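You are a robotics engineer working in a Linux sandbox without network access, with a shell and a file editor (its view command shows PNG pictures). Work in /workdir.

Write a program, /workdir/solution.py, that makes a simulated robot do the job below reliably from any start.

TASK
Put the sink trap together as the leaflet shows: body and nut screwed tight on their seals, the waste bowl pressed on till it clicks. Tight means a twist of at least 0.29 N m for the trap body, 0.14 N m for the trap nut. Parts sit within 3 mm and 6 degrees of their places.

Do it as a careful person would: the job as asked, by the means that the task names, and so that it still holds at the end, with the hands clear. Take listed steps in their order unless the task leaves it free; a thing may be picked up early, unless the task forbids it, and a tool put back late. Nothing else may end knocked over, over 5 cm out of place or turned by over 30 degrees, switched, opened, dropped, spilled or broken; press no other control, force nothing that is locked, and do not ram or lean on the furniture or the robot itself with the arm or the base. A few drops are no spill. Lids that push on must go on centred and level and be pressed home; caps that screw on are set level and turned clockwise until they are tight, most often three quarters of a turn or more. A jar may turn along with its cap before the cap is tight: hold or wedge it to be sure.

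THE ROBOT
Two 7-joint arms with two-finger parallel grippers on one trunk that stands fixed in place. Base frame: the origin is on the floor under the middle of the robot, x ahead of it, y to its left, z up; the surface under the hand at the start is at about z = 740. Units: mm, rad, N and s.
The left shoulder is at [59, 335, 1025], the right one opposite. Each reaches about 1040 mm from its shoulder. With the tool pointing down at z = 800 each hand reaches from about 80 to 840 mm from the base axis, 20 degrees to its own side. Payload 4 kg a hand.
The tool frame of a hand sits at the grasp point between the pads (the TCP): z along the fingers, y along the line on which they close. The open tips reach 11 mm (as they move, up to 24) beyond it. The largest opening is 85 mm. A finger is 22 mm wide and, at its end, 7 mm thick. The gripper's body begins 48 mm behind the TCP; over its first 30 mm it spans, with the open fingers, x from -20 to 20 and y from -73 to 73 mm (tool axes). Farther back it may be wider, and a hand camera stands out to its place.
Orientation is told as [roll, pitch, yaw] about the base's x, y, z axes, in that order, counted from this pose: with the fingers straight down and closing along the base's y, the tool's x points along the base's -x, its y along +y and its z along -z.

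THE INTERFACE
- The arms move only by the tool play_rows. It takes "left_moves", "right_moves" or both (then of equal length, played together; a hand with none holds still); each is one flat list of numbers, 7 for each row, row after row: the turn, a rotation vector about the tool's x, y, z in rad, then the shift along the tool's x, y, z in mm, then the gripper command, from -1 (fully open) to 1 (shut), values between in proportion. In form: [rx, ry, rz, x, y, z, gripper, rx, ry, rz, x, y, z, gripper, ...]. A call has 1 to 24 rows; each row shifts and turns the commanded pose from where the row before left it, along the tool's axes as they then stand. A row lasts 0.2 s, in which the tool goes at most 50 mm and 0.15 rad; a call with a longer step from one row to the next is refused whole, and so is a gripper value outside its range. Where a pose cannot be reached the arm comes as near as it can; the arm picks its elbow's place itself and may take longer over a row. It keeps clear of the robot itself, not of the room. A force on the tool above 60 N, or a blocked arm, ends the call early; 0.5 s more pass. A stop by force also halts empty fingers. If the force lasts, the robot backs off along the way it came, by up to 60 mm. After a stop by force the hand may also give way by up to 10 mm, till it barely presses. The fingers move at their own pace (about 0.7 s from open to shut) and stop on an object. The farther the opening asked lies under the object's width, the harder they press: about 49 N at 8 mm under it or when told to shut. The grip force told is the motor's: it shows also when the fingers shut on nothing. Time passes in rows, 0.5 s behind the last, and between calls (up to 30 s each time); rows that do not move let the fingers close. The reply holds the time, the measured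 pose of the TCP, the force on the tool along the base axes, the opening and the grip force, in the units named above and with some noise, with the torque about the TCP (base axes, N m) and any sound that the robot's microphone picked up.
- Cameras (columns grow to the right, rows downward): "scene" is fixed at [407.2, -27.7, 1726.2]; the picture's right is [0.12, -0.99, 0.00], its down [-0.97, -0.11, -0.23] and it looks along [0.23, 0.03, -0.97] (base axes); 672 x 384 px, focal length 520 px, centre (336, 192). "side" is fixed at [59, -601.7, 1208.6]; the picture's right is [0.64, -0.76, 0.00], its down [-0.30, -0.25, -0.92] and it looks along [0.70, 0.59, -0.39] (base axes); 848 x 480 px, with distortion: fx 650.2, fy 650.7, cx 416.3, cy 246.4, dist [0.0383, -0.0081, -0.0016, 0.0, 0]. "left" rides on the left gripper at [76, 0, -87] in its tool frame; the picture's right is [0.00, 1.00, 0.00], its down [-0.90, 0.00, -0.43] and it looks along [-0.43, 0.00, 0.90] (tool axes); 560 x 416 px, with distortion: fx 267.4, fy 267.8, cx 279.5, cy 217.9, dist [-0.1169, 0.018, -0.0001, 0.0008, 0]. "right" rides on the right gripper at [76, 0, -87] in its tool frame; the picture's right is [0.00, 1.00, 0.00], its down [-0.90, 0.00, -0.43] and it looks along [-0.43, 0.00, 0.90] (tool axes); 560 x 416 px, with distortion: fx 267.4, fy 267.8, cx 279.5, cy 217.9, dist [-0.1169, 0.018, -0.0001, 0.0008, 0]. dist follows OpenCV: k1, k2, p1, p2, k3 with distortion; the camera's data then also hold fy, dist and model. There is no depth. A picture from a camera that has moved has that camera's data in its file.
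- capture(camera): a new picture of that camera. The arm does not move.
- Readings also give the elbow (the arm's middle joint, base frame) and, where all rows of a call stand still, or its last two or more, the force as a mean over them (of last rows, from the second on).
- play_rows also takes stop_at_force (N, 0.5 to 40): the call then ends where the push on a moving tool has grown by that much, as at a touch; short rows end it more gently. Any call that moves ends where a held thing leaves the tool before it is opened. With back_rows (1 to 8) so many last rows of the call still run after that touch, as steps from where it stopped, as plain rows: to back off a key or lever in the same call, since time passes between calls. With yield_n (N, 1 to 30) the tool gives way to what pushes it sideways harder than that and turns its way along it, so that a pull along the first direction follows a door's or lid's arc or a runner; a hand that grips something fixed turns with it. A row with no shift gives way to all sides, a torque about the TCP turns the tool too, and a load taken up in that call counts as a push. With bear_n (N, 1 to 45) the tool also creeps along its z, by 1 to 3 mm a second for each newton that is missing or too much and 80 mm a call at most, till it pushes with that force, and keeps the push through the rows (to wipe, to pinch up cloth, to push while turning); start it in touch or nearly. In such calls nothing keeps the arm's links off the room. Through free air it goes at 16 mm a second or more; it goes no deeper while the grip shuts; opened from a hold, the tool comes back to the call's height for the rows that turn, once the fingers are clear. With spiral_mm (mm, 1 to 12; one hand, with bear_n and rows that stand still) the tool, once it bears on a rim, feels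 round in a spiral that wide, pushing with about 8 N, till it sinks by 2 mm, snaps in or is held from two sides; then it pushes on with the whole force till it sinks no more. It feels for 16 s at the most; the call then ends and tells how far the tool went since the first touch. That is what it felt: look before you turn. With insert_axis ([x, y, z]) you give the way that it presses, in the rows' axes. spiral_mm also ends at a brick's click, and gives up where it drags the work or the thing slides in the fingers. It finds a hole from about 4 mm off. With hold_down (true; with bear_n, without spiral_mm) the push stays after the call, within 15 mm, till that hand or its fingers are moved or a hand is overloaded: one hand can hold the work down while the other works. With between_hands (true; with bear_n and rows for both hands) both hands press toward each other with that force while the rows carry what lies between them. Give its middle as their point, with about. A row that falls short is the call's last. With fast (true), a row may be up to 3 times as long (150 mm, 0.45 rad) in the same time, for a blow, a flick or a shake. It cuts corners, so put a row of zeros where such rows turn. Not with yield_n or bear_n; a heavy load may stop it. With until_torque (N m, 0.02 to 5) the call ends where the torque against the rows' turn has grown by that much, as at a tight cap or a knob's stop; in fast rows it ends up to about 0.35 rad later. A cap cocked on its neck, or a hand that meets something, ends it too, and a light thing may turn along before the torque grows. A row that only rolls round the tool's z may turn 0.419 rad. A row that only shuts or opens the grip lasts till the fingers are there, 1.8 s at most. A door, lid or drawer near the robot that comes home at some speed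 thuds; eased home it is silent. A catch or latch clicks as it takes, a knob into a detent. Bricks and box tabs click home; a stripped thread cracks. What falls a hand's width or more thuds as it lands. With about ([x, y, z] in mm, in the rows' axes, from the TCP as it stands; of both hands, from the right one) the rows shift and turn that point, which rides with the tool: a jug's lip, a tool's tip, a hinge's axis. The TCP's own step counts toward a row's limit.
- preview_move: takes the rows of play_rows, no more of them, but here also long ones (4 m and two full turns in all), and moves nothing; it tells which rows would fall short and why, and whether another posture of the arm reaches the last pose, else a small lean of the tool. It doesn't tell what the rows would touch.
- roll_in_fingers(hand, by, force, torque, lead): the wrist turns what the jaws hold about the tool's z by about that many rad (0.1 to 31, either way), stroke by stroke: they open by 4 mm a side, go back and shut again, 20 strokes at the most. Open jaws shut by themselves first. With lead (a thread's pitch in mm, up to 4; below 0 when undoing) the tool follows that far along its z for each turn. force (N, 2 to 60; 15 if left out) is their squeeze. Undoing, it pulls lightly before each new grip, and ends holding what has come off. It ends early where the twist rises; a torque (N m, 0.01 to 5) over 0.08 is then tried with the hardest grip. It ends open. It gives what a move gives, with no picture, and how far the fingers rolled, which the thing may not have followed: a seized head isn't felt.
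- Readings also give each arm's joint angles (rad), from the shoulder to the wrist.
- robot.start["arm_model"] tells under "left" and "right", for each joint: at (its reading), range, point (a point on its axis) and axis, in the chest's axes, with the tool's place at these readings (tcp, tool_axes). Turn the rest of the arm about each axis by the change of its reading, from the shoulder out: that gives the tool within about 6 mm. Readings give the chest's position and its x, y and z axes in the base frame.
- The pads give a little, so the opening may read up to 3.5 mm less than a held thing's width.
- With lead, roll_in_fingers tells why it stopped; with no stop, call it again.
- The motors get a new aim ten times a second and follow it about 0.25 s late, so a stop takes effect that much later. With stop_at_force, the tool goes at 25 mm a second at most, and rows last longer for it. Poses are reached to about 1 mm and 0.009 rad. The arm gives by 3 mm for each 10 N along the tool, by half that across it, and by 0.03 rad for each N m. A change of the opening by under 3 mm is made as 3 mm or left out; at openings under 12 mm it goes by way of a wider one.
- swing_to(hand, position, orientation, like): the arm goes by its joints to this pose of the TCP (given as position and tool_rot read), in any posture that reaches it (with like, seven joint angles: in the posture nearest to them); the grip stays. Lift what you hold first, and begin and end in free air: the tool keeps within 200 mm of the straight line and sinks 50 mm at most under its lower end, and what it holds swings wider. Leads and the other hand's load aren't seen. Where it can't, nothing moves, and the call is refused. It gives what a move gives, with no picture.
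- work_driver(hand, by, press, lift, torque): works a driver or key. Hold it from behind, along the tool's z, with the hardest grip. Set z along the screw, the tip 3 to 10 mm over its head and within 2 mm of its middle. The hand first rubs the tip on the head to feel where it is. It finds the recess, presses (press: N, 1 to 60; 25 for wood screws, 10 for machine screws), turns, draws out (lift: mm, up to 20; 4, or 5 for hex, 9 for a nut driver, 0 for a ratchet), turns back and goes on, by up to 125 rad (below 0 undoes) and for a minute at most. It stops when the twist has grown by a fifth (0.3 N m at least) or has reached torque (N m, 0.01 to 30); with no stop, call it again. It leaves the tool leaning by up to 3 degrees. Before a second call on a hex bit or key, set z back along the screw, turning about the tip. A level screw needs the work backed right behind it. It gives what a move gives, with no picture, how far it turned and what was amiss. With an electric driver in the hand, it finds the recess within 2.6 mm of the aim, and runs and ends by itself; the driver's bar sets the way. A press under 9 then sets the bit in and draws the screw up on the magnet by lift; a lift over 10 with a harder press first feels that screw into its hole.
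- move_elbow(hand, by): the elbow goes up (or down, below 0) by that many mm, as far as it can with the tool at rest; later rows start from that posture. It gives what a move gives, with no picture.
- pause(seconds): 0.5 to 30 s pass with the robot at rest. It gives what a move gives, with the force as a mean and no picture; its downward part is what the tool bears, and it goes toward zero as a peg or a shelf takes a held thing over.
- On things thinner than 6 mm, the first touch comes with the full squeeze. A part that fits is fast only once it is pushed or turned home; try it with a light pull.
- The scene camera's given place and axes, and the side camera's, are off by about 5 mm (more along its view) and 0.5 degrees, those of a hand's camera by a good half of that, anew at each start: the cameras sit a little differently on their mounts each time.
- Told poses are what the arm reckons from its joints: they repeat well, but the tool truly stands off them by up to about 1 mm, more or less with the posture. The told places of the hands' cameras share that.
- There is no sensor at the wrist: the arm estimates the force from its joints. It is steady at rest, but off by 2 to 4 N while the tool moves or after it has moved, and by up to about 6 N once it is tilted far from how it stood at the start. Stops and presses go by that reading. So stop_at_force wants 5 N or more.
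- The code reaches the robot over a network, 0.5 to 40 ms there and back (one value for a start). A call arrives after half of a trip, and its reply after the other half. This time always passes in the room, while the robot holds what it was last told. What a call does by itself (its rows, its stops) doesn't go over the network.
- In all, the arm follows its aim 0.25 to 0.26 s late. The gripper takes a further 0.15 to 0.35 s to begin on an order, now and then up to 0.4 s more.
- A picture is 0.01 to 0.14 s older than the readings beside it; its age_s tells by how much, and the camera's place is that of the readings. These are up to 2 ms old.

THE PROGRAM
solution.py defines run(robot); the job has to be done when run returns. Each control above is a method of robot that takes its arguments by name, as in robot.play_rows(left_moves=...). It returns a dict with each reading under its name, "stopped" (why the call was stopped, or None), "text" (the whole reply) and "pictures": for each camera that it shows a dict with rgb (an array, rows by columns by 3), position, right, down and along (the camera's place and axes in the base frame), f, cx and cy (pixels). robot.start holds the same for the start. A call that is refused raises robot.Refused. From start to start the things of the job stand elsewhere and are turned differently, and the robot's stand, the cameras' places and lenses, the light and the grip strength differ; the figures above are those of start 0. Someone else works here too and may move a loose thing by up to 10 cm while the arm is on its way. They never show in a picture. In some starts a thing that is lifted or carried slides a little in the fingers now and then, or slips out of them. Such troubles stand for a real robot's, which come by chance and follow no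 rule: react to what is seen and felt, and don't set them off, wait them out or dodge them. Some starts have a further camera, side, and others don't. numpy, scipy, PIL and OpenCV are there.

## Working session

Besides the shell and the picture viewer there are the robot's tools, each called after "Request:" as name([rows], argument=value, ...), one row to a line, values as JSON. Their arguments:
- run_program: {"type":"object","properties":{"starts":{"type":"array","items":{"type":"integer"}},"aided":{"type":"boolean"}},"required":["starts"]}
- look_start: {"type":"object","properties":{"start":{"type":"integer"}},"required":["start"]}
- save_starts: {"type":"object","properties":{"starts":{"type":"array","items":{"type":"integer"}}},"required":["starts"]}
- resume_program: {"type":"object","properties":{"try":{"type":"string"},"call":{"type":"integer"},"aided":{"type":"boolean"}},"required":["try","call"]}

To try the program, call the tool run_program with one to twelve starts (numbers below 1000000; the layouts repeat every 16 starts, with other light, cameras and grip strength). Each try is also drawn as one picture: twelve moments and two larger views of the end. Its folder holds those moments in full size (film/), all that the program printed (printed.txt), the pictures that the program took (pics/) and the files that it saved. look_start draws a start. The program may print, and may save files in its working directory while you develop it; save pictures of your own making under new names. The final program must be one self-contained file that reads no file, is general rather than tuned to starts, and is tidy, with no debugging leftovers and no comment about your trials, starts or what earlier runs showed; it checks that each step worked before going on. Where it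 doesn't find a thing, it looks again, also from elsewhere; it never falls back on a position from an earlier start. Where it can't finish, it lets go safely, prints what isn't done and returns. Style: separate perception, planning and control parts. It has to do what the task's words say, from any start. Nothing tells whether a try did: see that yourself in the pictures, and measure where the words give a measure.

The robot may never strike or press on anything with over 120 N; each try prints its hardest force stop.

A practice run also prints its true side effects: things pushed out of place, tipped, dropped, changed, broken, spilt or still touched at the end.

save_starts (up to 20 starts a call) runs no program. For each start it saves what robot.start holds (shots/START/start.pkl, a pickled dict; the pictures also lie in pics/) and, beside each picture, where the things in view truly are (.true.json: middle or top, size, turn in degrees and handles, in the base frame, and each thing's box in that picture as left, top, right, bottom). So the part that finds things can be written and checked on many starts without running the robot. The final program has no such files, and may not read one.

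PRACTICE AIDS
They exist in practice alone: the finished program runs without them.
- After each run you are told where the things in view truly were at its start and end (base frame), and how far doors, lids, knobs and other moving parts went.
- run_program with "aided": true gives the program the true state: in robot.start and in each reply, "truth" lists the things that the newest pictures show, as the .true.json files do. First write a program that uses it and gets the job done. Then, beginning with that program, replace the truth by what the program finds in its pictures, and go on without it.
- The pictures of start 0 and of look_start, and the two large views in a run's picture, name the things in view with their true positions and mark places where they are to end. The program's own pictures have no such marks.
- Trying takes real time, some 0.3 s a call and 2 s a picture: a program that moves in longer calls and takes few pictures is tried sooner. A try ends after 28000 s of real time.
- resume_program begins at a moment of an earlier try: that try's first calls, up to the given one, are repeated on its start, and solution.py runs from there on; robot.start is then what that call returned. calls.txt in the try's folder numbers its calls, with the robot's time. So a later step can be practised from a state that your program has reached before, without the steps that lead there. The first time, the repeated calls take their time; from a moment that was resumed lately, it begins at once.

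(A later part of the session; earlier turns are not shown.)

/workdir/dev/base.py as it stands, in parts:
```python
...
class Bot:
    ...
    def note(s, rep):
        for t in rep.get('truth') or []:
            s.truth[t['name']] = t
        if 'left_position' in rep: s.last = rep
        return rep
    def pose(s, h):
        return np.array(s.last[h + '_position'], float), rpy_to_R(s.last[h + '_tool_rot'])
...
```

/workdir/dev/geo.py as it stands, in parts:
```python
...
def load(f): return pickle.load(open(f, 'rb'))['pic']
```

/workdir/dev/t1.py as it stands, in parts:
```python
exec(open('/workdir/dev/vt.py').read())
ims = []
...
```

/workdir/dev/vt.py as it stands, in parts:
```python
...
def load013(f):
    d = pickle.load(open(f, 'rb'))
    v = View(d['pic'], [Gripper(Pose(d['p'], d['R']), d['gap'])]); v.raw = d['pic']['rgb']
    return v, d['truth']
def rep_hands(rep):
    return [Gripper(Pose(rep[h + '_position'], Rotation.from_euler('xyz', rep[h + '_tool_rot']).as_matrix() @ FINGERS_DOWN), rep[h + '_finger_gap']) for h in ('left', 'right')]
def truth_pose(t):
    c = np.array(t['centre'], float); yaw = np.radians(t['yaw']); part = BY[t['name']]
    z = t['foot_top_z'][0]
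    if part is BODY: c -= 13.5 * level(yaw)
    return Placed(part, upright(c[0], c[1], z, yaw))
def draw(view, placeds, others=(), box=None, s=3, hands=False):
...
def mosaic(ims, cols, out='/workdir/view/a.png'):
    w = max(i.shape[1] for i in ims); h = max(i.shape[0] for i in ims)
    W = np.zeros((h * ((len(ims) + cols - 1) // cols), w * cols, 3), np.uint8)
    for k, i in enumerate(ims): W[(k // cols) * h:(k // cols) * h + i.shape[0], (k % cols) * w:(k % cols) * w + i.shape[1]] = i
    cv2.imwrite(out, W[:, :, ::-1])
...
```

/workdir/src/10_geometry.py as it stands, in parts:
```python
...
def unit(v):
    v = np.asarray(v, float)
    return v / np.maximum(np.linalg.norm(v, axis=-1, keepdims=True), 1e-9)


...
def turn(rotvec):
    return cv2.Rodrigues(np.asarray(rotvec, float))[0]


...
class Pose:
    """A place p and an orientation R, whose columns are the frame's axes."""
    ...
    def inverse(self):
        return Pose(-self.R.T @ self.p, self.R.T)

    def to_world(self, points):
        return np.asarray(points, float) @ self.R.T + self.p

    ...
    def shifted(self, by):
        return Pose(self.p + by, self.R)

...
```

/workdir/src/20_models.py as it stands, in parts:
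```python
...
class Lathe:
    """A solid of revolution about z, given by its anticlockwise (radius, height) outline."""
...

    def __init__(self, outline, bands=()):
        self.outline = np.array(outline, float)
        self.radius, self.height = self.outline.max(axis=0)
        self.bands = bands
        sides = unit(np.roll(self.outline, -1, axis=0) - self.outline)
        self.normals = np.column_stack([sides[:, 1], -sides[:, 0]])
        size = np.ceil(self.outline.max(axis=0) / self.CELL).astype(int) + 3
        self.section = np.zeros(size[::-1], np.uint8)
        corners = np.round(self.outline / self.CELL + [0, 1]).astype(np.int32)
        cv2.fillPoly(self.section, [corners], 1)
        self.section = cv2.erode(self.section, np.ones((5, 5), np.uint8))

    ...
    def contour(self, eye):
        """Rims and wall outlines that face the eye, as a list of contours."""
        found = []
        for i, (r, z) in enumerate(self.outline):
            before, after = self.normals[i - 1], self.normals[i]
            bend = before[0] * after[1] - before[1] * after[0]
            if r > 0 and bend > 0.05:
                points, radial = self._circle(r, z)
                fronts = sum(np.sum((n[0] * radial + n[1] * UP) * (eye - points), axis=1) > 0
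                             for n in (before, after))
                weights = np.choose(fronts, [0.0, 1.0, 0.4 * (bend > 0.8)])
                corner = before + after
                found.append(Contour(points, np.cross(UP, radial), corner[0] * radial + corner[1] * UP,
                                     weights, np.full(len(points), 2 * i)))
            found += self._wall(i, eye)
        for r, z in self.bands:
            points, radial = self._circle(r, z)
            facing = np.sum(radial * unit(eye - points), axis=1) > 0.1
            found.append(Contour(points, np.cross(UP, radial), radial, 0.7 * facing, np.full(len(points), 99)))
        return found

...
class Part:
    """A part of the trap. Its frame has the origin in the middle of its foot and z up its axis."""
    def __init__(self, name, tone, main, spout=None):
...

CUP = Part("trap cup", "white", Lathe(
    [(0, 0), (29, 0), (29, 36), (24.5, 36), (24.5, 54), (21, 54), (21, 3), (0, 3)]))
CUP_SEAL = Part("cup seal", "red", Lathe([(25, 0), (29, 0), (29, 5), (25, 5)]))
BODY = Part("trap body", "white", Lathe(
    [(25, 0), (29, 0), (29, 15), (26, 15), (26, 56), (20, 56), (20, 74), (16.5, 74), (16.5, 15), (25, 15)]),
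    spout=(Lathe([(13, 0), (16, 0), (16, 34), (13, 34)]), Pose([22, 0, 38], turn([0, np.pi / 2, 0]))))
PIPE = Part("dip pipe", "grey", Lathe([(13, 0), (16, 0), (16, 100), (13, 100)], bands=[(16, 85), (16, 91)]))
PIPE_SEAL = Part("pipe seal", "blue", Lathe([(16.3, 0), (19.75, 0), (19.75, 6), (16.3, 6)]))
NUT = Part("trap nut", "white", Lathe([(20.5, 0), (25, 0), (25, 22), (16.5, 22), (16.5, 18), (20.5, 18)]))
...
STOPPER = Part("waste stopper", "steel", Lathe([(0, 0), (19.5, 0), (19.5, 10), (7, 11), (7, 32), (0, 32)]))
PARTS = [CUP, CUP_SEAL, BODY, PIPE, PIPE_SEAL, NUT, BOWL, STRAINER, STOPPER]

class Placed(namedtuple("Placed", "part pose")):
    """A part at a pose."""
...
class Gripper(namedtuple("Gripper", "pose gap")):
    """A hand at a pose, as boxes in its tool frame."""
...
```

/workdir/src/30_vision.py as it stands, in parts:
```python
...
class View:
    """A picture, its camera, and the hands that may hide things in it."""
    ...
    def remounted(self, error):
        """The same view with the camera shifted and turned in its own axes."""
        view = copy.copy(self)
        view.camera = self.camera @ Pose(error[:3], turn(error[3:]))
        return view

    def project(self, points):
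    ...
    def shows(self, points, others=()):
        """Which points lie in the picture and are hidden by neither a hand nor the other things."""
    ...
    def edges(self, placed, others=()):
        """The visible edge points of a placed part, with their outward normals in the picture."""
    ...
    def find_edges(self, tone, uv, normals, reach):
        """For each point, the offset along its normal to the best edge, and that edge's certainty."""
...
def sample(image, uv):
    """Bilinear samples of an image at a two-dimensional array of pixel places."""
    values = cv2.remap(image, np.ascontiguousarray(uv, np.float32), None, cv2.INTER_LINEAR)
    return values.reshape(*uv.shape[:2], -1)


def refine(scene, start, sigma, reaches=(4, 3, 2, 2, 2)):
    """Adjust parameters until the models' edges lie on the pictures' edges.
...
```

View /workdir/view/a.png

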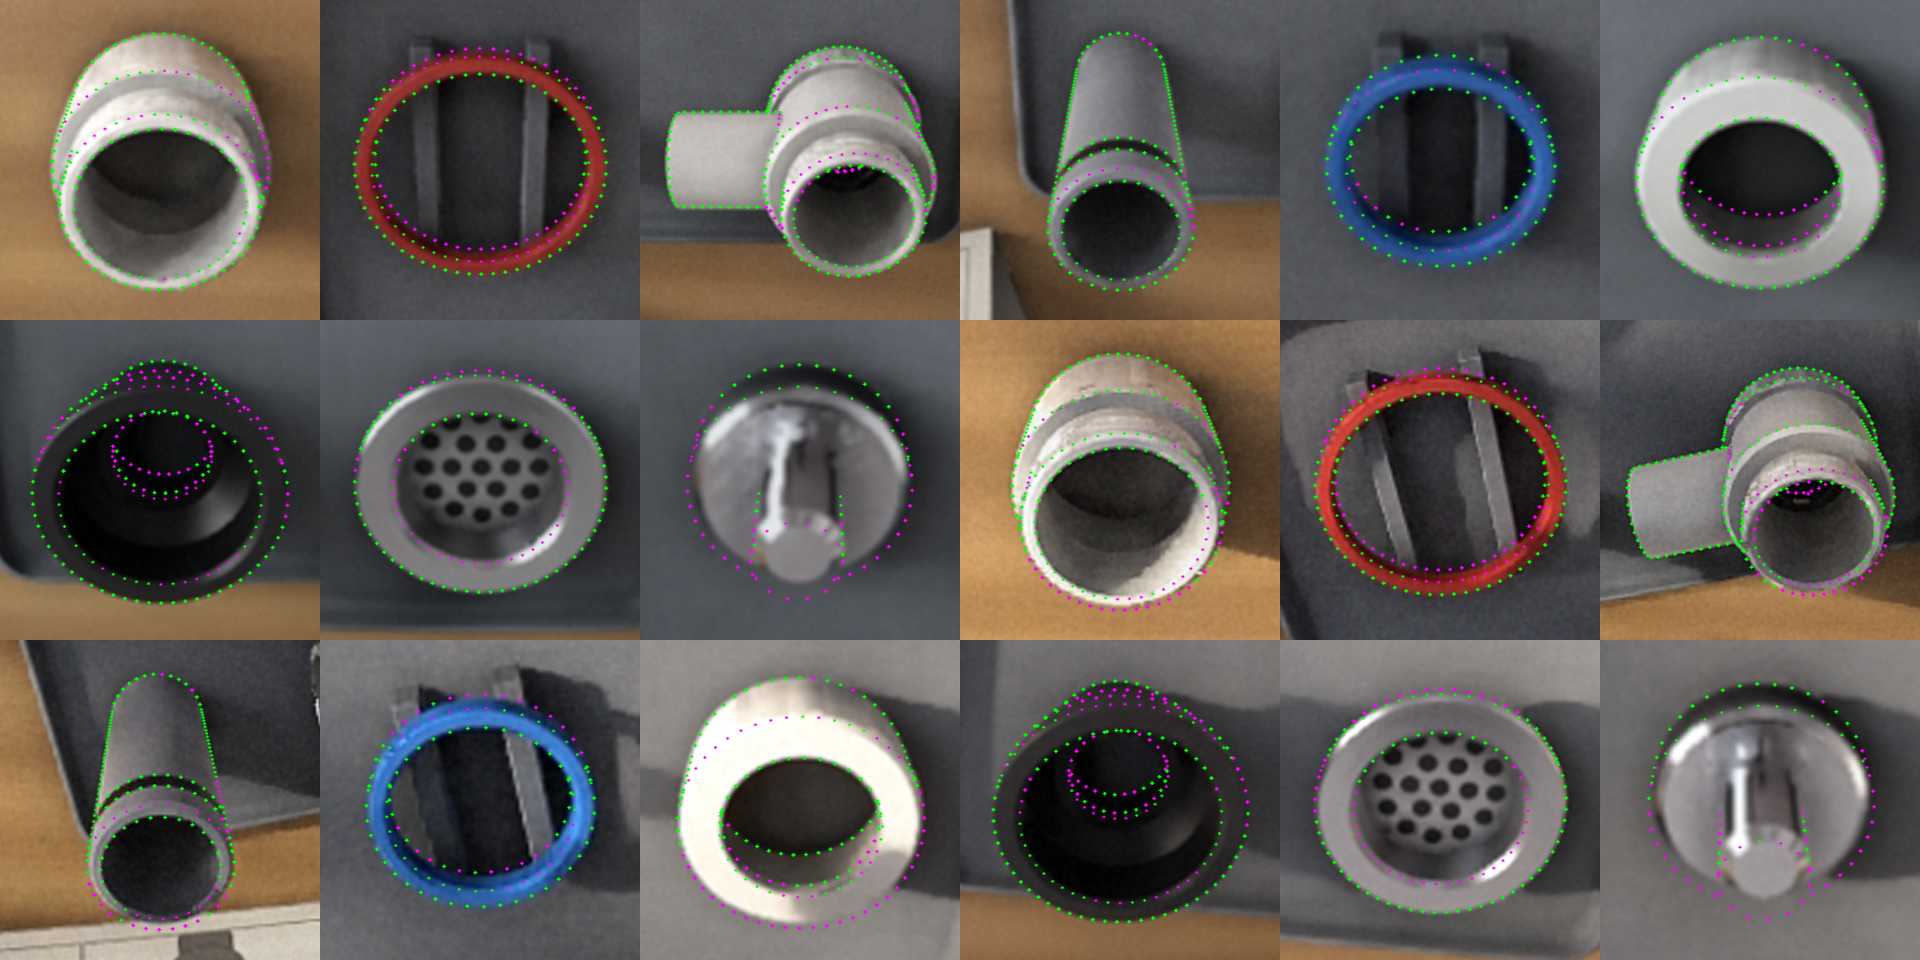

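```bash
cd /workdir; cat > dev/t2.py <<'EOF'
exec(open('/workdir/dev/vt.py').read())
def loadrep(f):
    d = pickle.load(open(f, 'rb')); v = View(d['pic']); v.raw = d['pic']['rgb']
    T = d.get('truth') or d['rep'].get('truth')
    return v, (T if isinstance(T, dict) else {t['name']: t for t in T})
def flat(v, p, s=9, g=0.8):
    # picture rectified onto the upright plane through the axis that faces the camera
    d = unit((v.camera.p - p.pose.p) * [1, 1, 0]); u = np.cross(UP, d)
    U, V = np.meshgrid(np.arange(-35, 35, 1 / s), np.arange(p.part.height + 18, -16, -1 / s))
    uv = v.project(p.pose.p + U[..., None] * u + V[..., None] * UP).astype(np.float32)
    im = cv2.remap(v.raw, uv, None, cv2.INTER_CUBIC); im = (255 * (im / 255.) ** g).astype(np.uint8)
    e = v.edges(p); P = p.pose.to_world(e.local); r = P - v.camera.p
    Q = v.camera.p + r * (((p.pose.p - v.camera.p) @ d) / (r @ d))[:, None] - p.pose.p
    for q in Q: cv2.circle(im, (int((q @ u + 35) * s), int((p.part.height + 18 - q[2]) * s)), 1, (0, 255, 0), -1)
    return im
ims = []
for f, part in [('004_start3/waste_stopper_c', STOPPER), ('004_start3/waste_bowl_c', STOPPER), ('004_start3/waste_strainer_c', STRAINER), ('004_start3/waste_bowl_c', BOWL), ('004_start3/trap_cup_c', CUP), ('004_start3/trap_nut_c', NUT)]:
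    v, T = loadrep(f'/workdir/runs/{f}.pkl'); p0 = truth_pose(T[part.name])
    x, sp = refine(lambda x: [(v, Placed(part, p0.pose.shifted(x)), [])], [0, 0, 0], [3, 3, 3], (8, 5, 4, 3, 2, 2)); print(x)
    ims.append(flat(v, Placed(part, p0.pose.shifted(x)), 8))
mosaic(ims, 3)
EOF
python3 dev/t2.py
```

```text
[ 2.41 -2.64 -0.36]
[ 0.22 -1.18  0.5 ]
[ 1.91 -3.04 -2.26]
[ 2.01 -3.07 -2.09]
[ 3.01 -0.74 -0.62]
[ 1.95 -2.56 -1.72]
```

View /workdir/view/a.png

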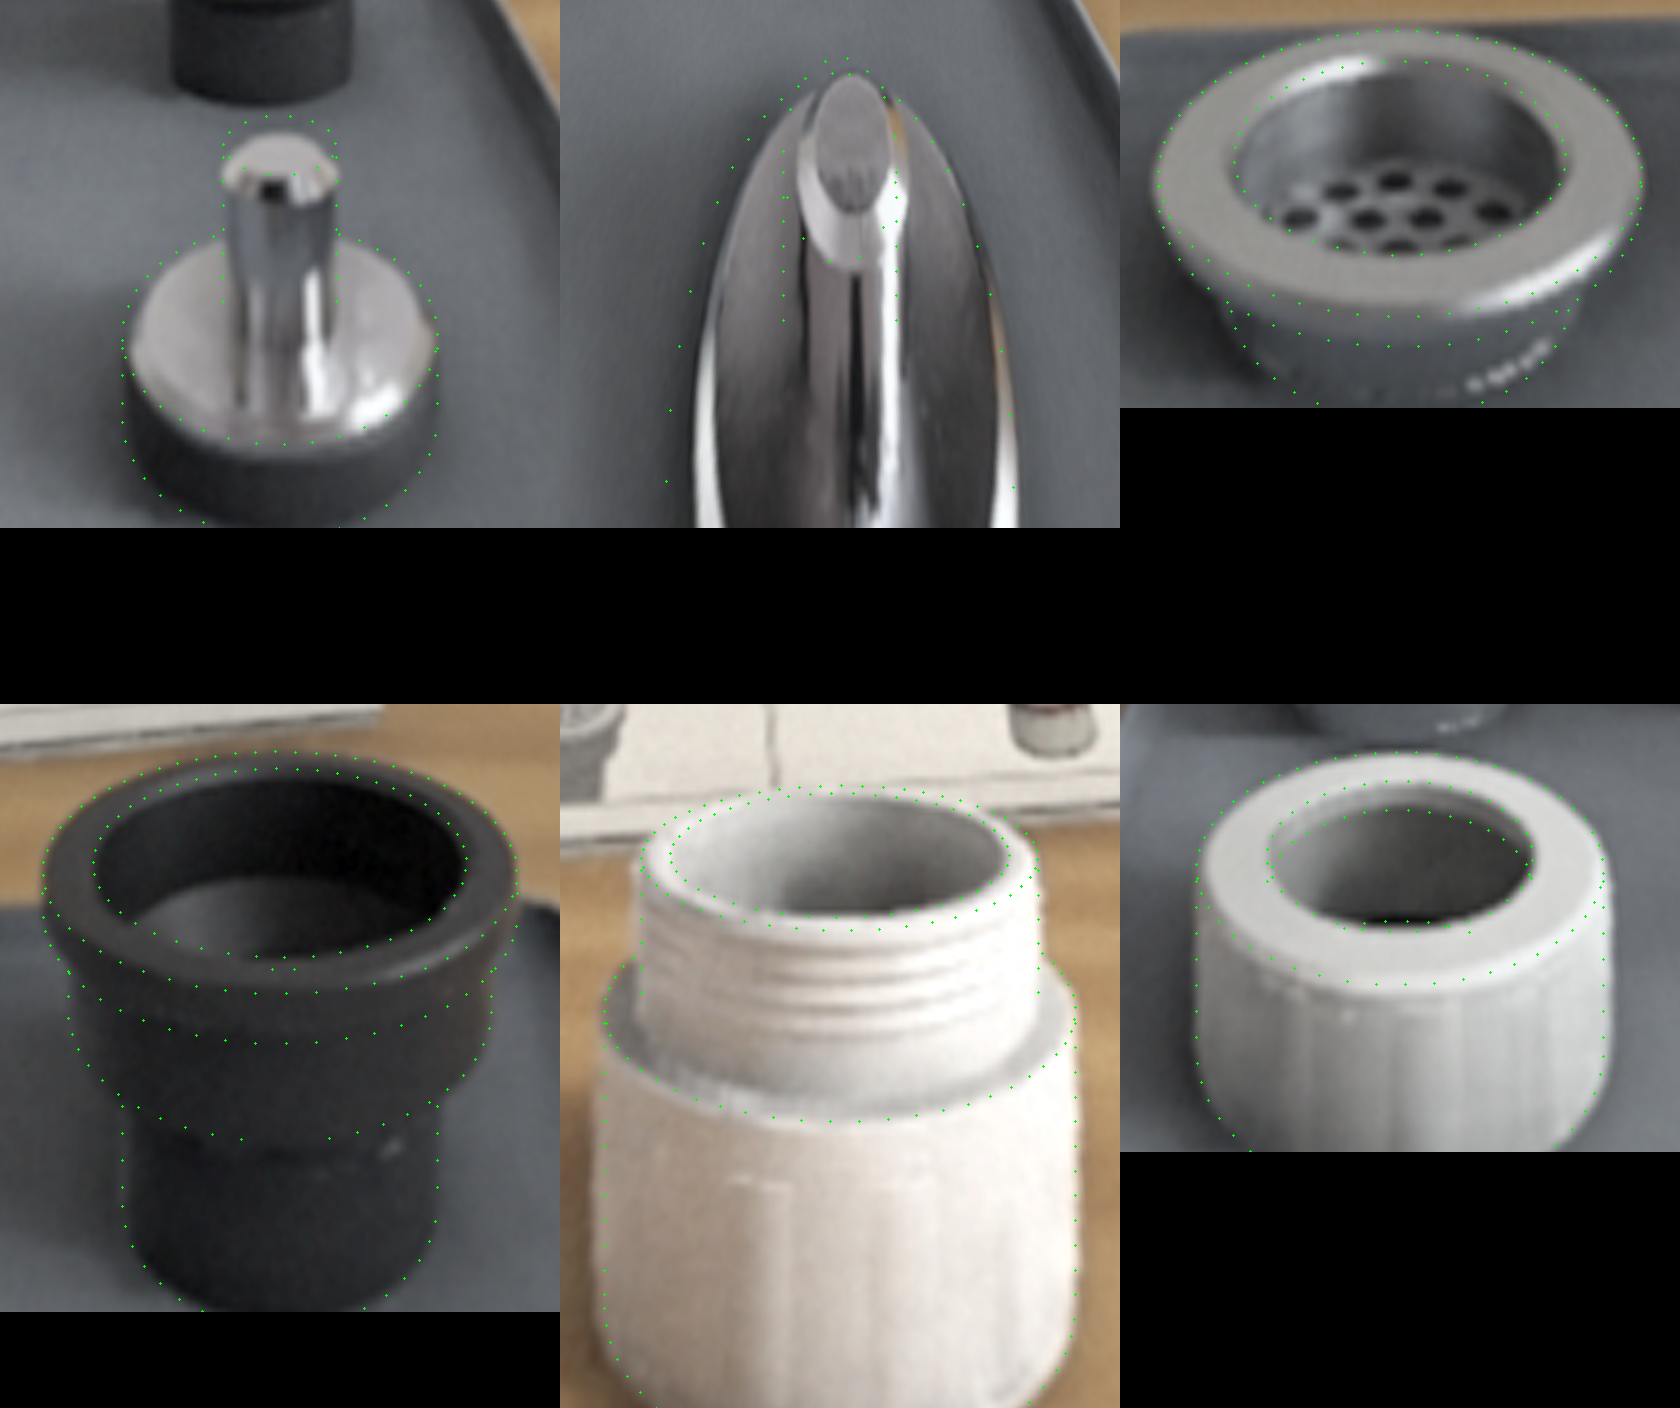

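```bash
cd /workdir; python3 - <<'EOF'
import re
s = open('src/20_models.py').read()
a = s.index('CUP = Part('); b = s.index('PARTS = [')
new = '''def ring(radius, half_width, half_height):
    """The outline of a seal with a rounded section."""
    return [(radius + half_width * np.sin(a), half_height * (1 - np.cos(a)))
            for a in np.linspace(0, 2 * np.pi, 8, endpoint=False)]


CUP = Part("trap cup", "white", Lathe(
    [(0, 0), (28.5, 0), (29.6, 3), (29.6, 31), (29, 36), (24.5, 36), (24.5, 54), (21, 54), (21, 3), (0, 3)]))
CUP_SEAL = Part("cup seal", "red", Lathe(ring(26.8, 2.3, 2.5)))
BODY = Part("trap body", "white", Lathe(
    [(25, 0), (29, 0), (29, 15), (26, 15), (26, 56), (20, 56), (20, 74), (16.5, 74), (16.5, 15), (25, 15)]),
    spout=(Lathe([(13, 0), (16, 0), (16, 34), (13, 34)]), Pose([22, 0, 38], turn([0, np.pi / 2, 0]))))
PIPE = Part("dip pipe", "grey", Lathe([(13, 0), (16, 0), (16, 100), (13, 100)], bands=[(16, 85), (16, 91)]))
PIPE_SEAL = Part("pipe seal", "blue", Lathe(ring(18.0, 2.0, 3.0)))
NUT = Part("trap nut", "white", Lathe([(20.5, 0), (25.4, 0), (25, 22), (16.5, 22), (16.5, 19.5), (20.5, 19.5)]))
BOWL = Part("waste bowl", "black", Lathe(
    [(16.3, 0), (19.5, 0), (19.5, 20), (26, 25), (26, 37), (29, 37), (29, 42), (23, 42), (23, 26), (13, 19),
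     (13, 16), (16.3, 16)]))
STRAINER = Part("waste strainer", "steel", Lathe(
    [(0, 0), (21, 0), (22, 14.5), (29.5, 14.5), (29.3, 16.7), (20.5, 17), (20, 3), (0, 3)]))
STOPPER = Part("waste stopper", "steel", Lathe(
    [(0, 0), (19.5, 0), (18.7, 9.5), (6.5, 12), (7, 30), (5.5, 32), (0, 32)]))
'''
open('src/20_models.py', 'w').write(s[:a] + new + s[b:])
EOF
cat > dev/ba.py <<'EOF'
exec(open('/workdir/dev/vt.py').read())
items = []   # (camera key, view, place key, part)
places = {}; cams = {}
def hand_of(f, d, v):
    for h in ('left', 'right'):
        if h in os.path.basename(f): return h
    return None
for st in (3, 0, 7, 9, 11, 15):
    for f in sorted(glob.glob(f'/workdir/runs/013_start{st}/*.pkl')):
        v, T = load013(f); base = os.path.basename(f)
        if base.startswith('pre_'):
            nm = base[4:-4]; h = 'left' if nm in ('cup seal', 'pipe seal', 'dip pipe', 'trap body') else 'right'
            if nm == 'trap cup': continue
        else: h = 'left' if 'left' in base else 'right'
        for part in PARTS:
            if part.name not in T: continue
            p = truth_pose(T[part.name])
            if np.linalg.norm(v.camera.p - p.pose.p) > 330: continue
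            key = (st, part.name, tuple(np.round(p.pose.p[:2] / 8)))
            places.setdefault(key, dict(part=part, p0=p.pose, x=np.zeros(3)))
            items.append(((st, h), v, key)); cams[st, h] = np.zeros(6)
for f in sorted(glob.glob('/workdir/runs/004_start3/*_[abc].pkl')):
    d = pickle.load(open(f, 'rb')); G = rep_hands(d['rep']) if 'left_position' in d.get('rep', {}) else []
    v = View(d['pic']); v.raw = d['pic']['rgb']
    nm = os.path.basename(f)[:-6].replace('_', ' ')
    if nm == 'trap cup': continue
    h = 'left' if nm in ('cup seal', 'pipe seal', 'dip pipe', 'trap body') else 'right'
    c = np.array([76, 0, -87.]); Rc = np.column_stack([[0, 1, 0], [-0.903, 0, -0.43], [-0.43, 0, 0.903]])
    v.hands = [Gripper(v.camera @ Pose(c, Rc).inverse(), 85)]
    T = d.get('truth') or d['rep'].get('truth'); T = T if isinstance(T, dict) else {t['name']: t for t in T}
    for part in PARTS:
        if part.name not in T: continue
        p = truth_pose(T[part.name])
        if np.linalg.norm(v.camera.p - p.pose.p) > 260: continue
        key = (3, part.name, tuple(np.round(p.pose.p[:2] / 8)))
        places.setdefault(key, dict(part=part, p0=p.pose, x=np.zeros(3)))
        items.append(((3, h), v, key))
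print(len(items), len(places))
idx = {}; sig = []
def add(k, s): idx[k] = np.arange(len(sig), len(sig) + len(s)); sig.extend(s)
for k in cams: add(k, [3, 3, 3, .006, .006, .006])
for k in places: add(k, [0.5, 0.5, 0.3 if 'seal' in k[1] else 0.01])
shape0 = {p.name: p.pieces[0][0].outline.copy() for p in PARTS}
for p in PARTS: add(p.name, [0.04, 0.04] * len(shape0[p.name]))
for p in PARTS:
    for i, (r, z) in enumerate(shape0[p.name]):
        if r > 0: sig[idx[p.name][2 * i]] = 0.25; sig[idx[p.name][2 * i + 1]] = 0.25 if z > 0 else 0.1
for n, it in enumerate(items): 
    if id(it[1]) not in idx: add(id(it[1]), [0.15, 0.15, 0.15])
sig = np.array(sig); X = np.zeros(len(sig))
for reach in (7, 5, 3, 2, 2, 2, 2, 2):
    H = np.diag(sig ** -2.); g = -X / sig ** 2; stats = {}
    for ck, v0, pk in items:
        part = places[pk]['part']
        def cam(x): return v0.remounted(x)
        v = cam(X[idx[ck]]); pl = Placed(part, places[pk]['p0'].shifted(X[idx[pk]] + X[idx[id(v0)]]))
        e = v.edges(pl)
        if len(e.local) < 15: continue
        P = pl.pose.to_world(e.local); uv = v.project(P)
        off, cert = v.find_edges(part.tone, uv, e.normals, reach)
        def d(uv2, eps): return np.sum((uv2 - uv) * e.normals, axis=1) / eps
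        J = [d(cam(X[idx[ck]] + np.eye(6)[i] * 1e-4).project(P), 1e-4) for i in range(6)]
        T3 = [d(v.project(P + np.eye(3)[i] * 1e-3), 1e-3) for i in range(3)]
        J += T3 + T3
        dr = d(v.project(pl.pose.to_world(e.local + 1e-3 * unit(e.local * [1, 1, 0]))), 1e-3)
        out = part.pieces[0][0].outline; n = len(out)
        for i in range(n):
            w = (e.labels == 2 * i) * 1.0
            for j, other in ((i, (i + 1) % n), ((i - 1) % n, (i - 1) % n)):
                m = e.labels == 2 * j + 1
                if m.any(): w[m] = (e.local[m, 2] - out[other, 1]) / (out[i, 1] - out[other, 1] + 1e-6)
            J += [dr * w * (reach <= 3), T3[2] * w * (reach <= 3)]
        J = np.column_stack(J); ii = np.concatenate([idx[ck], idx[pk], idx[id(v0)], idx[part.name]])
        w = cert * e.weights / (1 + (off / (0.5 * reach)) ** 2) ** 2 * 0.3
        H[np.ix_(ii, ii)] += J.T @ (w[:, None] * J); g[ii] += J.T @ (w * off)
        for l, o, c, wt in zip(e.labels, off, cert, e.weights): stats.setdefault((part.name, l), []).append((o, c, wt))
    X += np.linalg.solve(H, g)
    for p in PARTS:
        old = p.pieces[0][0]; p.pieces[0] = (Lathe(shape0[p.name] + X[idx[p.name]].reshape(-1, 2) * (shape0[p.name][:, :1] > 0), old.bands), Pose())
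for k in cams: print(k, X[idx[k]][:3], np.degrees(X[idx[k]][3:]))
for p in PARTS:
    print(p.name, [tuple(float(a) for a in np.round(q, 1)) for q in p.pieces[0][0].outline], 'dz', np.round(np.mean([X[idx[k]][2] for k in places if k[1] == p.name]), 2))
    print('    ', ' '.join(f"{l}:n{len(s)} m{np.median(np.array(s)[:,0]):.1f} ok{np.mean(np.array(s)[:,1]*np.exp(-(np.array(s)[:,0]/1.2)**2)):.2f}" for (nm, l), s in sorted(stats.items()) if nm == p.name and len(s) > 60))
pickle.dump({k: X[idx[k]] for k in cams}, open('/workdir/dev/cams.pkl', 'wb'))
EOF
time python3 dev/ba.py
```

```text
606 56
(3, 'left') [ 0.74 -0.34 -0.73] [ 0.18 -0.15 -0.16]
(3, 'right') [ 2.21 -0.62 -1.34] [-0.34  0.25  0.2 ]
(0, 'left') [-1.82  1.26  1.05] [0.09 0.22 0.06]
(0, 'right') [ 0.45  1.06 -1.52] [-0.11  0.12  0.03]
(7, 'left') [ 2.32 -1.18  3.81] [-0.01 -0.01 -0.05]
(7, 'right') [0.35 0.81 0.32] [ 0.16  0.28 -0.17]
(9, 'left') [-2.64  0.92 -3.59] [-0.05  0.27 -0.18]
(9, 'right') [-2.36 -0.   -2.45] [-0.44 -0.08  0.41]
(11, 'left') [-0.18  2.24 -0.16] [-0.12 -0.35  0.23]
(11, 'right') [ 1.05  1.   -2.58] [-0.22 -0.16 -0.01]
(15, 'left') [ 2.15 -0.18  0.85] [-0.26  0.15  0.15]
(15, 'right') [-0.66 -2.13 -0.37] [-0.01 -0.4   0.15]
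trap cup [(0.0, 0.0), (28.6, 0.0), (29.3, 2.9), (29.4, 31.0), (28.9, 36.3), (24.4, 36.0), (24.0, 53.6), (20.8, 54.0), (21.0, 3.0), (0.0, 3.0)] dz -0.0
     2:n434 m0.0 ok0.77 4:n1551 m-0.0 ok0.80 5:n1502 m-0.1 ok0.72 6:n462 m-0.1 ok0.70 7:n166 m0.2 ok0.68 8:n5012 m-0.0 ok0.56 11:n813 m-0.3 ok0.56 12:n5455 m-0.1 ok0.64 14:n4683 m-0.0 ok0.70
cup seal [(26.8, 0.0), (28.8, 0.2), (29.0, 2.5), (29.1, 4.6), (26.8, 5.0), (25.2, 4.3), (25.1, 2.5), (25.5, 0.7)] dz -0.05
     2:n976 m0.0 ok0.85 4:n191 m-0.0 ok0.92 6:n3102 m0.1 ok0.77 10:n2703 m0.1 ok0.69 12:n577 m-0.0 ok0.90 14:n1133 m-0.0 ok0.83
trap body [(25.0, -0.0), (29.0, 0.0), (29.4, 15.0), (26.0, 15.0), (26.2, 56.3), (20.0, 56.0), (19.5, 73.5), (16.6, 73.3), (16.5, 15.0), (25.0, 15.0)] dz -0.0
     2:n582 m-0.0 ok0.83 3:n188 m0.3 ok0.85 4:n703 m0.1 ok0.39 7:n352 m0.0 ok0.83 8:n679 m0.0 ok0.63 11:n180 m0.3 ok0.72 12:n706 m-0.2 ok0.53 14:n606 m0.3 ok0.59 16:n65 m-0.5 ok0.35 102:n114 m0.9 ok0.37 103:n414 m0.1 ok0.80 104:n459 m-0.0 ok0.73 106:n246 m0.1 ok0.65
dip pipe [(13.0, -0.0), (16.1, 0.1), (15.9, 99.5), (12.9, 99.8)] dz 0.0
     2:n517 m-0.4 ok0.55 3:n1342 m0.2 ok0.73 4:n468 m-0.3 ok0.44 6:n385 m0.1 ok0.81 99:n399 m-0.5 ok0.68
pipe seal [(18.0, 0.0), (19.7, 0.3), (19.9, 3.0), (19.8, 5.5), (18.1, 6.9), (16.4, 5.2), (16.2, 3.0), (16.6, 0.6)] dz 0.14
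     2:n647 m0.1 ok0.89 4:n123 m-0.0 ok0.94 6:n971 m0.0 ok0.94 8:n1639 m0.8 ok0.31 10:n414 m0.0 ok0.92 12:n407 m0.1 ok0.86 14:n607 m0.0 ok0.87
trap nut [(21.0, 0.1), (25.0, 0.1), (25.0, 21.0), (16.4, 21.7), (16.7, 19.1), (20.5, 19.5)] dz -0.0
     0:n632 m-0.2 ok0.66 2:n799 m-0.1 ok0.76 3:n399 m0.3 ok0.75 4:n2013 m0.0 ok0.66 6:n1372 m0.0 ok0.77 8:n681 m0.1 ok0.53
waste bowl [(16.4, 0.0), (19.4, 0.0), (19.5, 20.0), (26.1, 24.7), (26.0, 37.0), (28.6, 37.2), (28.8, 41.8), (23.0, 41.4), (23.0, 26.0), (12.8, 19.0), (12.9, 16.0), (16.3, 16.0)] dz -0.0
     0:n135 m-0.7 ok0.28 2:n426 m-0.0 ok0.72 3:n110 m-0.4 ok0.43 6:n538 m0.1 ok0.41 10:n550 m-0.3 ok0.31 12:n1125 m-0.1 ok0.58 14:n917 m0.2 ok0.53 18:n393 m0.5 ok0.30 20:n244 m0.3 ok0.38
waste strainer [(0.0, 0.0), (20.9, 0.0), (22.0, 14.5), (29.4, 14.9), (29.4, 16.2), (21.2, 17.0), (20.0, 3.0), (0.0, 3.0)] dz 0.0
     2:n326 m-0.1 ok0.41 6:n673 m-0.0 ok0.73 8:n1425 m0.2 ok0.70 10:n1083 m-0.4 ok0.55
waste stopper [(0.0, 0.0), (18.9, 0.1), (18.4, 9.8), (6.5, 12.0), (6.8, 29.8), (5.3, 31.8), (0.0, 32.0)] dz 0.0
     2:n676 m-0.5 ok0.53 3:n231 m-0.1 ok0.55 4:n1383 m-0.2 ok0.57 7:n394 m-0.0 ok0.47 8:n247 m-0.3 ok0.48 10:n64 m-0.5 ok0.67
real	0m13.833s
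user	0m12.930s
sys	0m1.011s
```

```bash
cd /workdir; python3 - <<'EOF'
s = open('src/20_models.py').read()
a = s.index('def ring('); b = s.index('PARTS = [')
new = '''CUP = Part("trap cup", "white", Lathe(
    [(0, 0), (28.6, 0), (29.4, 3), (29.4, 31), (28.9, 36.2), (24.4, 36.2), (24.1, 53.7), (20.8, 54), (20.8, 3),
     (0, 3)]))
CUP_SEAL = Part("cup seal", "red", Lathe([(25.3, 0.4), (28.9, 0.3), (29, 4.7), (25.1, 4.4)], creases=False))
BODY = Part("trap body", "white", Lathe(
    [(25, 0), (29.1, 0), (29.3, 15), (26, 15), (26.2, 56.2), (20, 56.2), (19.6, 73.6), (16.6, 73.5), (16.5, 15),
     (25, 15)]),
    spout=(Lathe([(13, 0), (16, 0), (16, 34), (13, 34)]), Pose([22, 0, 38], turn([0, np.pi / 2, 0]))))
PIPE = Part("dip pipe", "grey", Lathe([(13, 0), (16, 0), (16, 99.6), (12.9, 99.8)], bands=[(16, 85), (16, 91)]))
PIPE_SEAL = Part("pipe seal", "blue", Lathe([(16.4, 0.5), (19.7, 0.3), (19.8, 5.6), (16.3, 5.4)], creases=False))
NUT = Part("trap nut", "white", Lathe([(21, 0), (25.1, 0), (25.1, 21.1), (16.4, 21.8), (16.6, 19.1), (21, 19.1)]))
BOWL = Part("waste bowl", "black", Lathe(
    [(16.4, 0), (19.4, 0), (19.5, 20), (26, 24.7), (26, 37.2), (28.7, 37.2), (28.8, 41.8), (23, 41.5), (23, 26),
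     (13, 19), (13, 16), (16.4, 16)]))
STRAINER = Part("waste strainer", "steel", Lathe(
    [(0, 0), (21, 0), (22, 14.8), (29.4, 14.8), (29.4, 16.3), (21.2, 17), (20, 3), (0, 3)]))
STOPPER = Part("waste stopper", "steel", Lathe(
    [(0, 0), (18.8, 0), (18.4, 9.8), (6.5, 12), (6.8, 29.8), (5.3, 31.8), (0, 31.8)]))
'''
s = s[:a] + new + s[b:]
s = s.replace('def __init__(self, outline, bands=()):', 'def __init__(self, outline, bands=(), creases=True):').replace('        self.bands = bands\n', '        self.bands, self.creases = bands, creases\n').replace('0.4 * (bend > 0.8)', '0.4 * (self.creases and bend > 0.8)')
open('src/20_models.py', 'w').write(s)
EOF
cat > dev/t3.py <<'EOF'
exec(open('/workdir/dev/vt.py').read())
cams = pickle.load(open('/workdir/dev/cams.pkl', 'rb'))
def wood(v):
    px = v.rgb[::4, ::4].reshape(-1, 3); r, g, b = px.T
    m = (r > 1.1 * g) & (g > 1.15 * b) & (r < 1.8 * g)
    return np.median(px[m], axis=0), m.mean()
for st in (3, 0, 7, 9, 11, 15):
    for h in ('left', 'right'):
      for k in (0,):
        v, T = load013(f'/workdir/runs/013_start{st}/sv_{h}{k}.pkl'); v = v.remounted(cams[st, h]); w, fr = wood(v)
        line = f'{st} {h} {w.round()} {fr:.2f}'
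        for part in PARTS:
            p = truth_pose(T[part.name]) if part.name in T else None
            if p is None or (p.pose.p[1] * (1 if h == 'left' else -1) < -100): continue
            P = p.skin; P = P[v.shows(P, [p])]
            if len(P) < 15: continue
            c = sample(v.rgb, v.project(P)[None])[0] / (w / [0.72, 0.52, 0.31])
            lum = c.mean(1); m = np.median(c, axis=0)
            line += f" | {part.name.split()[-1][:4]} {np.percentile(lum,25):.2f}-{np.percentile(lum,75):.2f} {np.log(m[0]/m[1]):+.2f} {np.log(m[2]/m[1]):+.2f}"
        print(line)
EOF
python3 dev/t3.py; python3 - <<'EOF'
exec(open('/workdir/dev/vt.py').read())
ims=[]
for st in (0,9,15):
    for n in ('sv_left0','sv_right1','cal_left3'):
        v,T=load013(f'/workdir/runs/013_start{st}/{n}.pkl'); ims.append(draw(v,[],box=(0,0,560,416),s=1,hands=(st==0)))
mosaic(ims,3)
EOF
```

```text
3 left [158. 122.  83.] 0.65 | cup 0.34-0.71 +0.15 -0.22 | seal 0.32-0.37 +0.92 -0.20 | body 0.50-0.77 +0.10 -0.14 | pipe 0.33-0.55 +0.10 -0.12 | seal 0.33-0.38 -0.43 +0.36
3 right [157. 126.  86.] 0.63 | cup 0.44-0.76 +0.15 -0.19 | nut 0.45-0.82 +0.10 -0.15 | bowl 0.05-0.17 +0.09 -0.08 | stra 0.32-0.52 +0.10 -0.12 | stop 0.40-0.53 +0.13 -0.12
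0 left [149. 119.  87.] 0.65 | cup 0.40-0.73 +0.18 -0.19 | seal 0.32-0.35 +0.90 -0.19 | body 0.53-0.79 +0.09 -0.18 | pipe 0.37-0.53 +0.09 -0.19 | seal 0.32-0.37 -0.40 +0.31
0 right [166. 136.  99.] 0.65 | cup 0.39-0.75 +0.12 -0.21 | nut 0.36-0.87 +0.09 -0.16 | bowl 0.09-0.19 +0.09 -0.07 | stra 0.41-0.67 +0.08 -0.14 | stop 0.45-0.70 +0.11 -0.19
7 left [189. 148. 100.] 0.66 | cup 0.30-0.67 +0.15 -0.22 | seal 0.32-0.38 +0.95 -0.21 | body 0.50-0.77 +0.10 -0.16 | pipe 0.35-0.65 +0.16 -0.16 | seal 0.40-0.46 -0.45 +0.28
7 right [219. 171. 114.] 0.64 | cup 0.45-0.76 +0.12 -0.18 | nut 0.26-0.75 +0.08 -0.13 | bowl 0.09-0.13 +0.09 -0.10 | stra 0.23-0.43 +0.10 -0.08 | stop 0.25-0.44 +0.10 -0.11
9 left [205. 155.  99.] 0.62 | cup 0.27-0.74 +0.18 -0.20 | seal 0.34-0.39 +0.93 -0.21 | body 0.59-0.83 +0.07 -0.12 | pipe 0.32-0.53 +0.16 -0.08 | seal 0.38-0.42 -0.49 +0.35
9 right [206. 153.  97.] 0.66 | cup 0.50-0.83 +0.10 -0.14 | nut 0.45-0.85 +0.03 -0.10 | bowl 0.05-0.17 +0.07 -0.05 | stra 0.28-0.46 +0.05 -0.05 | stop 0.34-0.46 +0.10 -0.05
11 left [159. 118.  80.] 0.69 | cup 0.38-0.76 +0.11 -0.21 | seal 0.31-0.36 +0.90 -0.17 | body 0.60-0.82 +0.08 -0.15 | pipe 0.33-0.55 +0.08 -0.11 | seal 0.32-0.39 -0.39 +0.32
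11 right [148. 115.  78.] 0.69 | cup 0.37-0.67 +0.10 -0.21 | nut 0.30-0.85 +0.09 -0.15 | bowl 0.06-0.19 +0.13 -0.12 | stra 0.33-0.70 +0.13 -0.13 | stop 0.16-0.61 +0.12 -0.10
15 left [185. 127.  81.] 0.69 | seal 0.31-0.42 +0.91 -0.21 | body 0.53-0.85 +0.10 -0.19 | pipe 0.35-0.67 +0.15 -0.16 | seal 0.41-0.47 -0.38 +0.28
15 right [148. 110.  71.] 0.62 | cup 0.34-0.81 +0.13 -0.15 | seal 0.33-0.39 +0.98 -0.22 | pipe 0.42-0.68 +0.09 -0.12 | nut 0.32-0.86 +0.06 -0.12 | bowl 0.05-0.16 +0.12 -0.09 | stra 0.36-0.65 +0.08 -0.09 | stop 0.39-0.50 +0.09 -0.09
```

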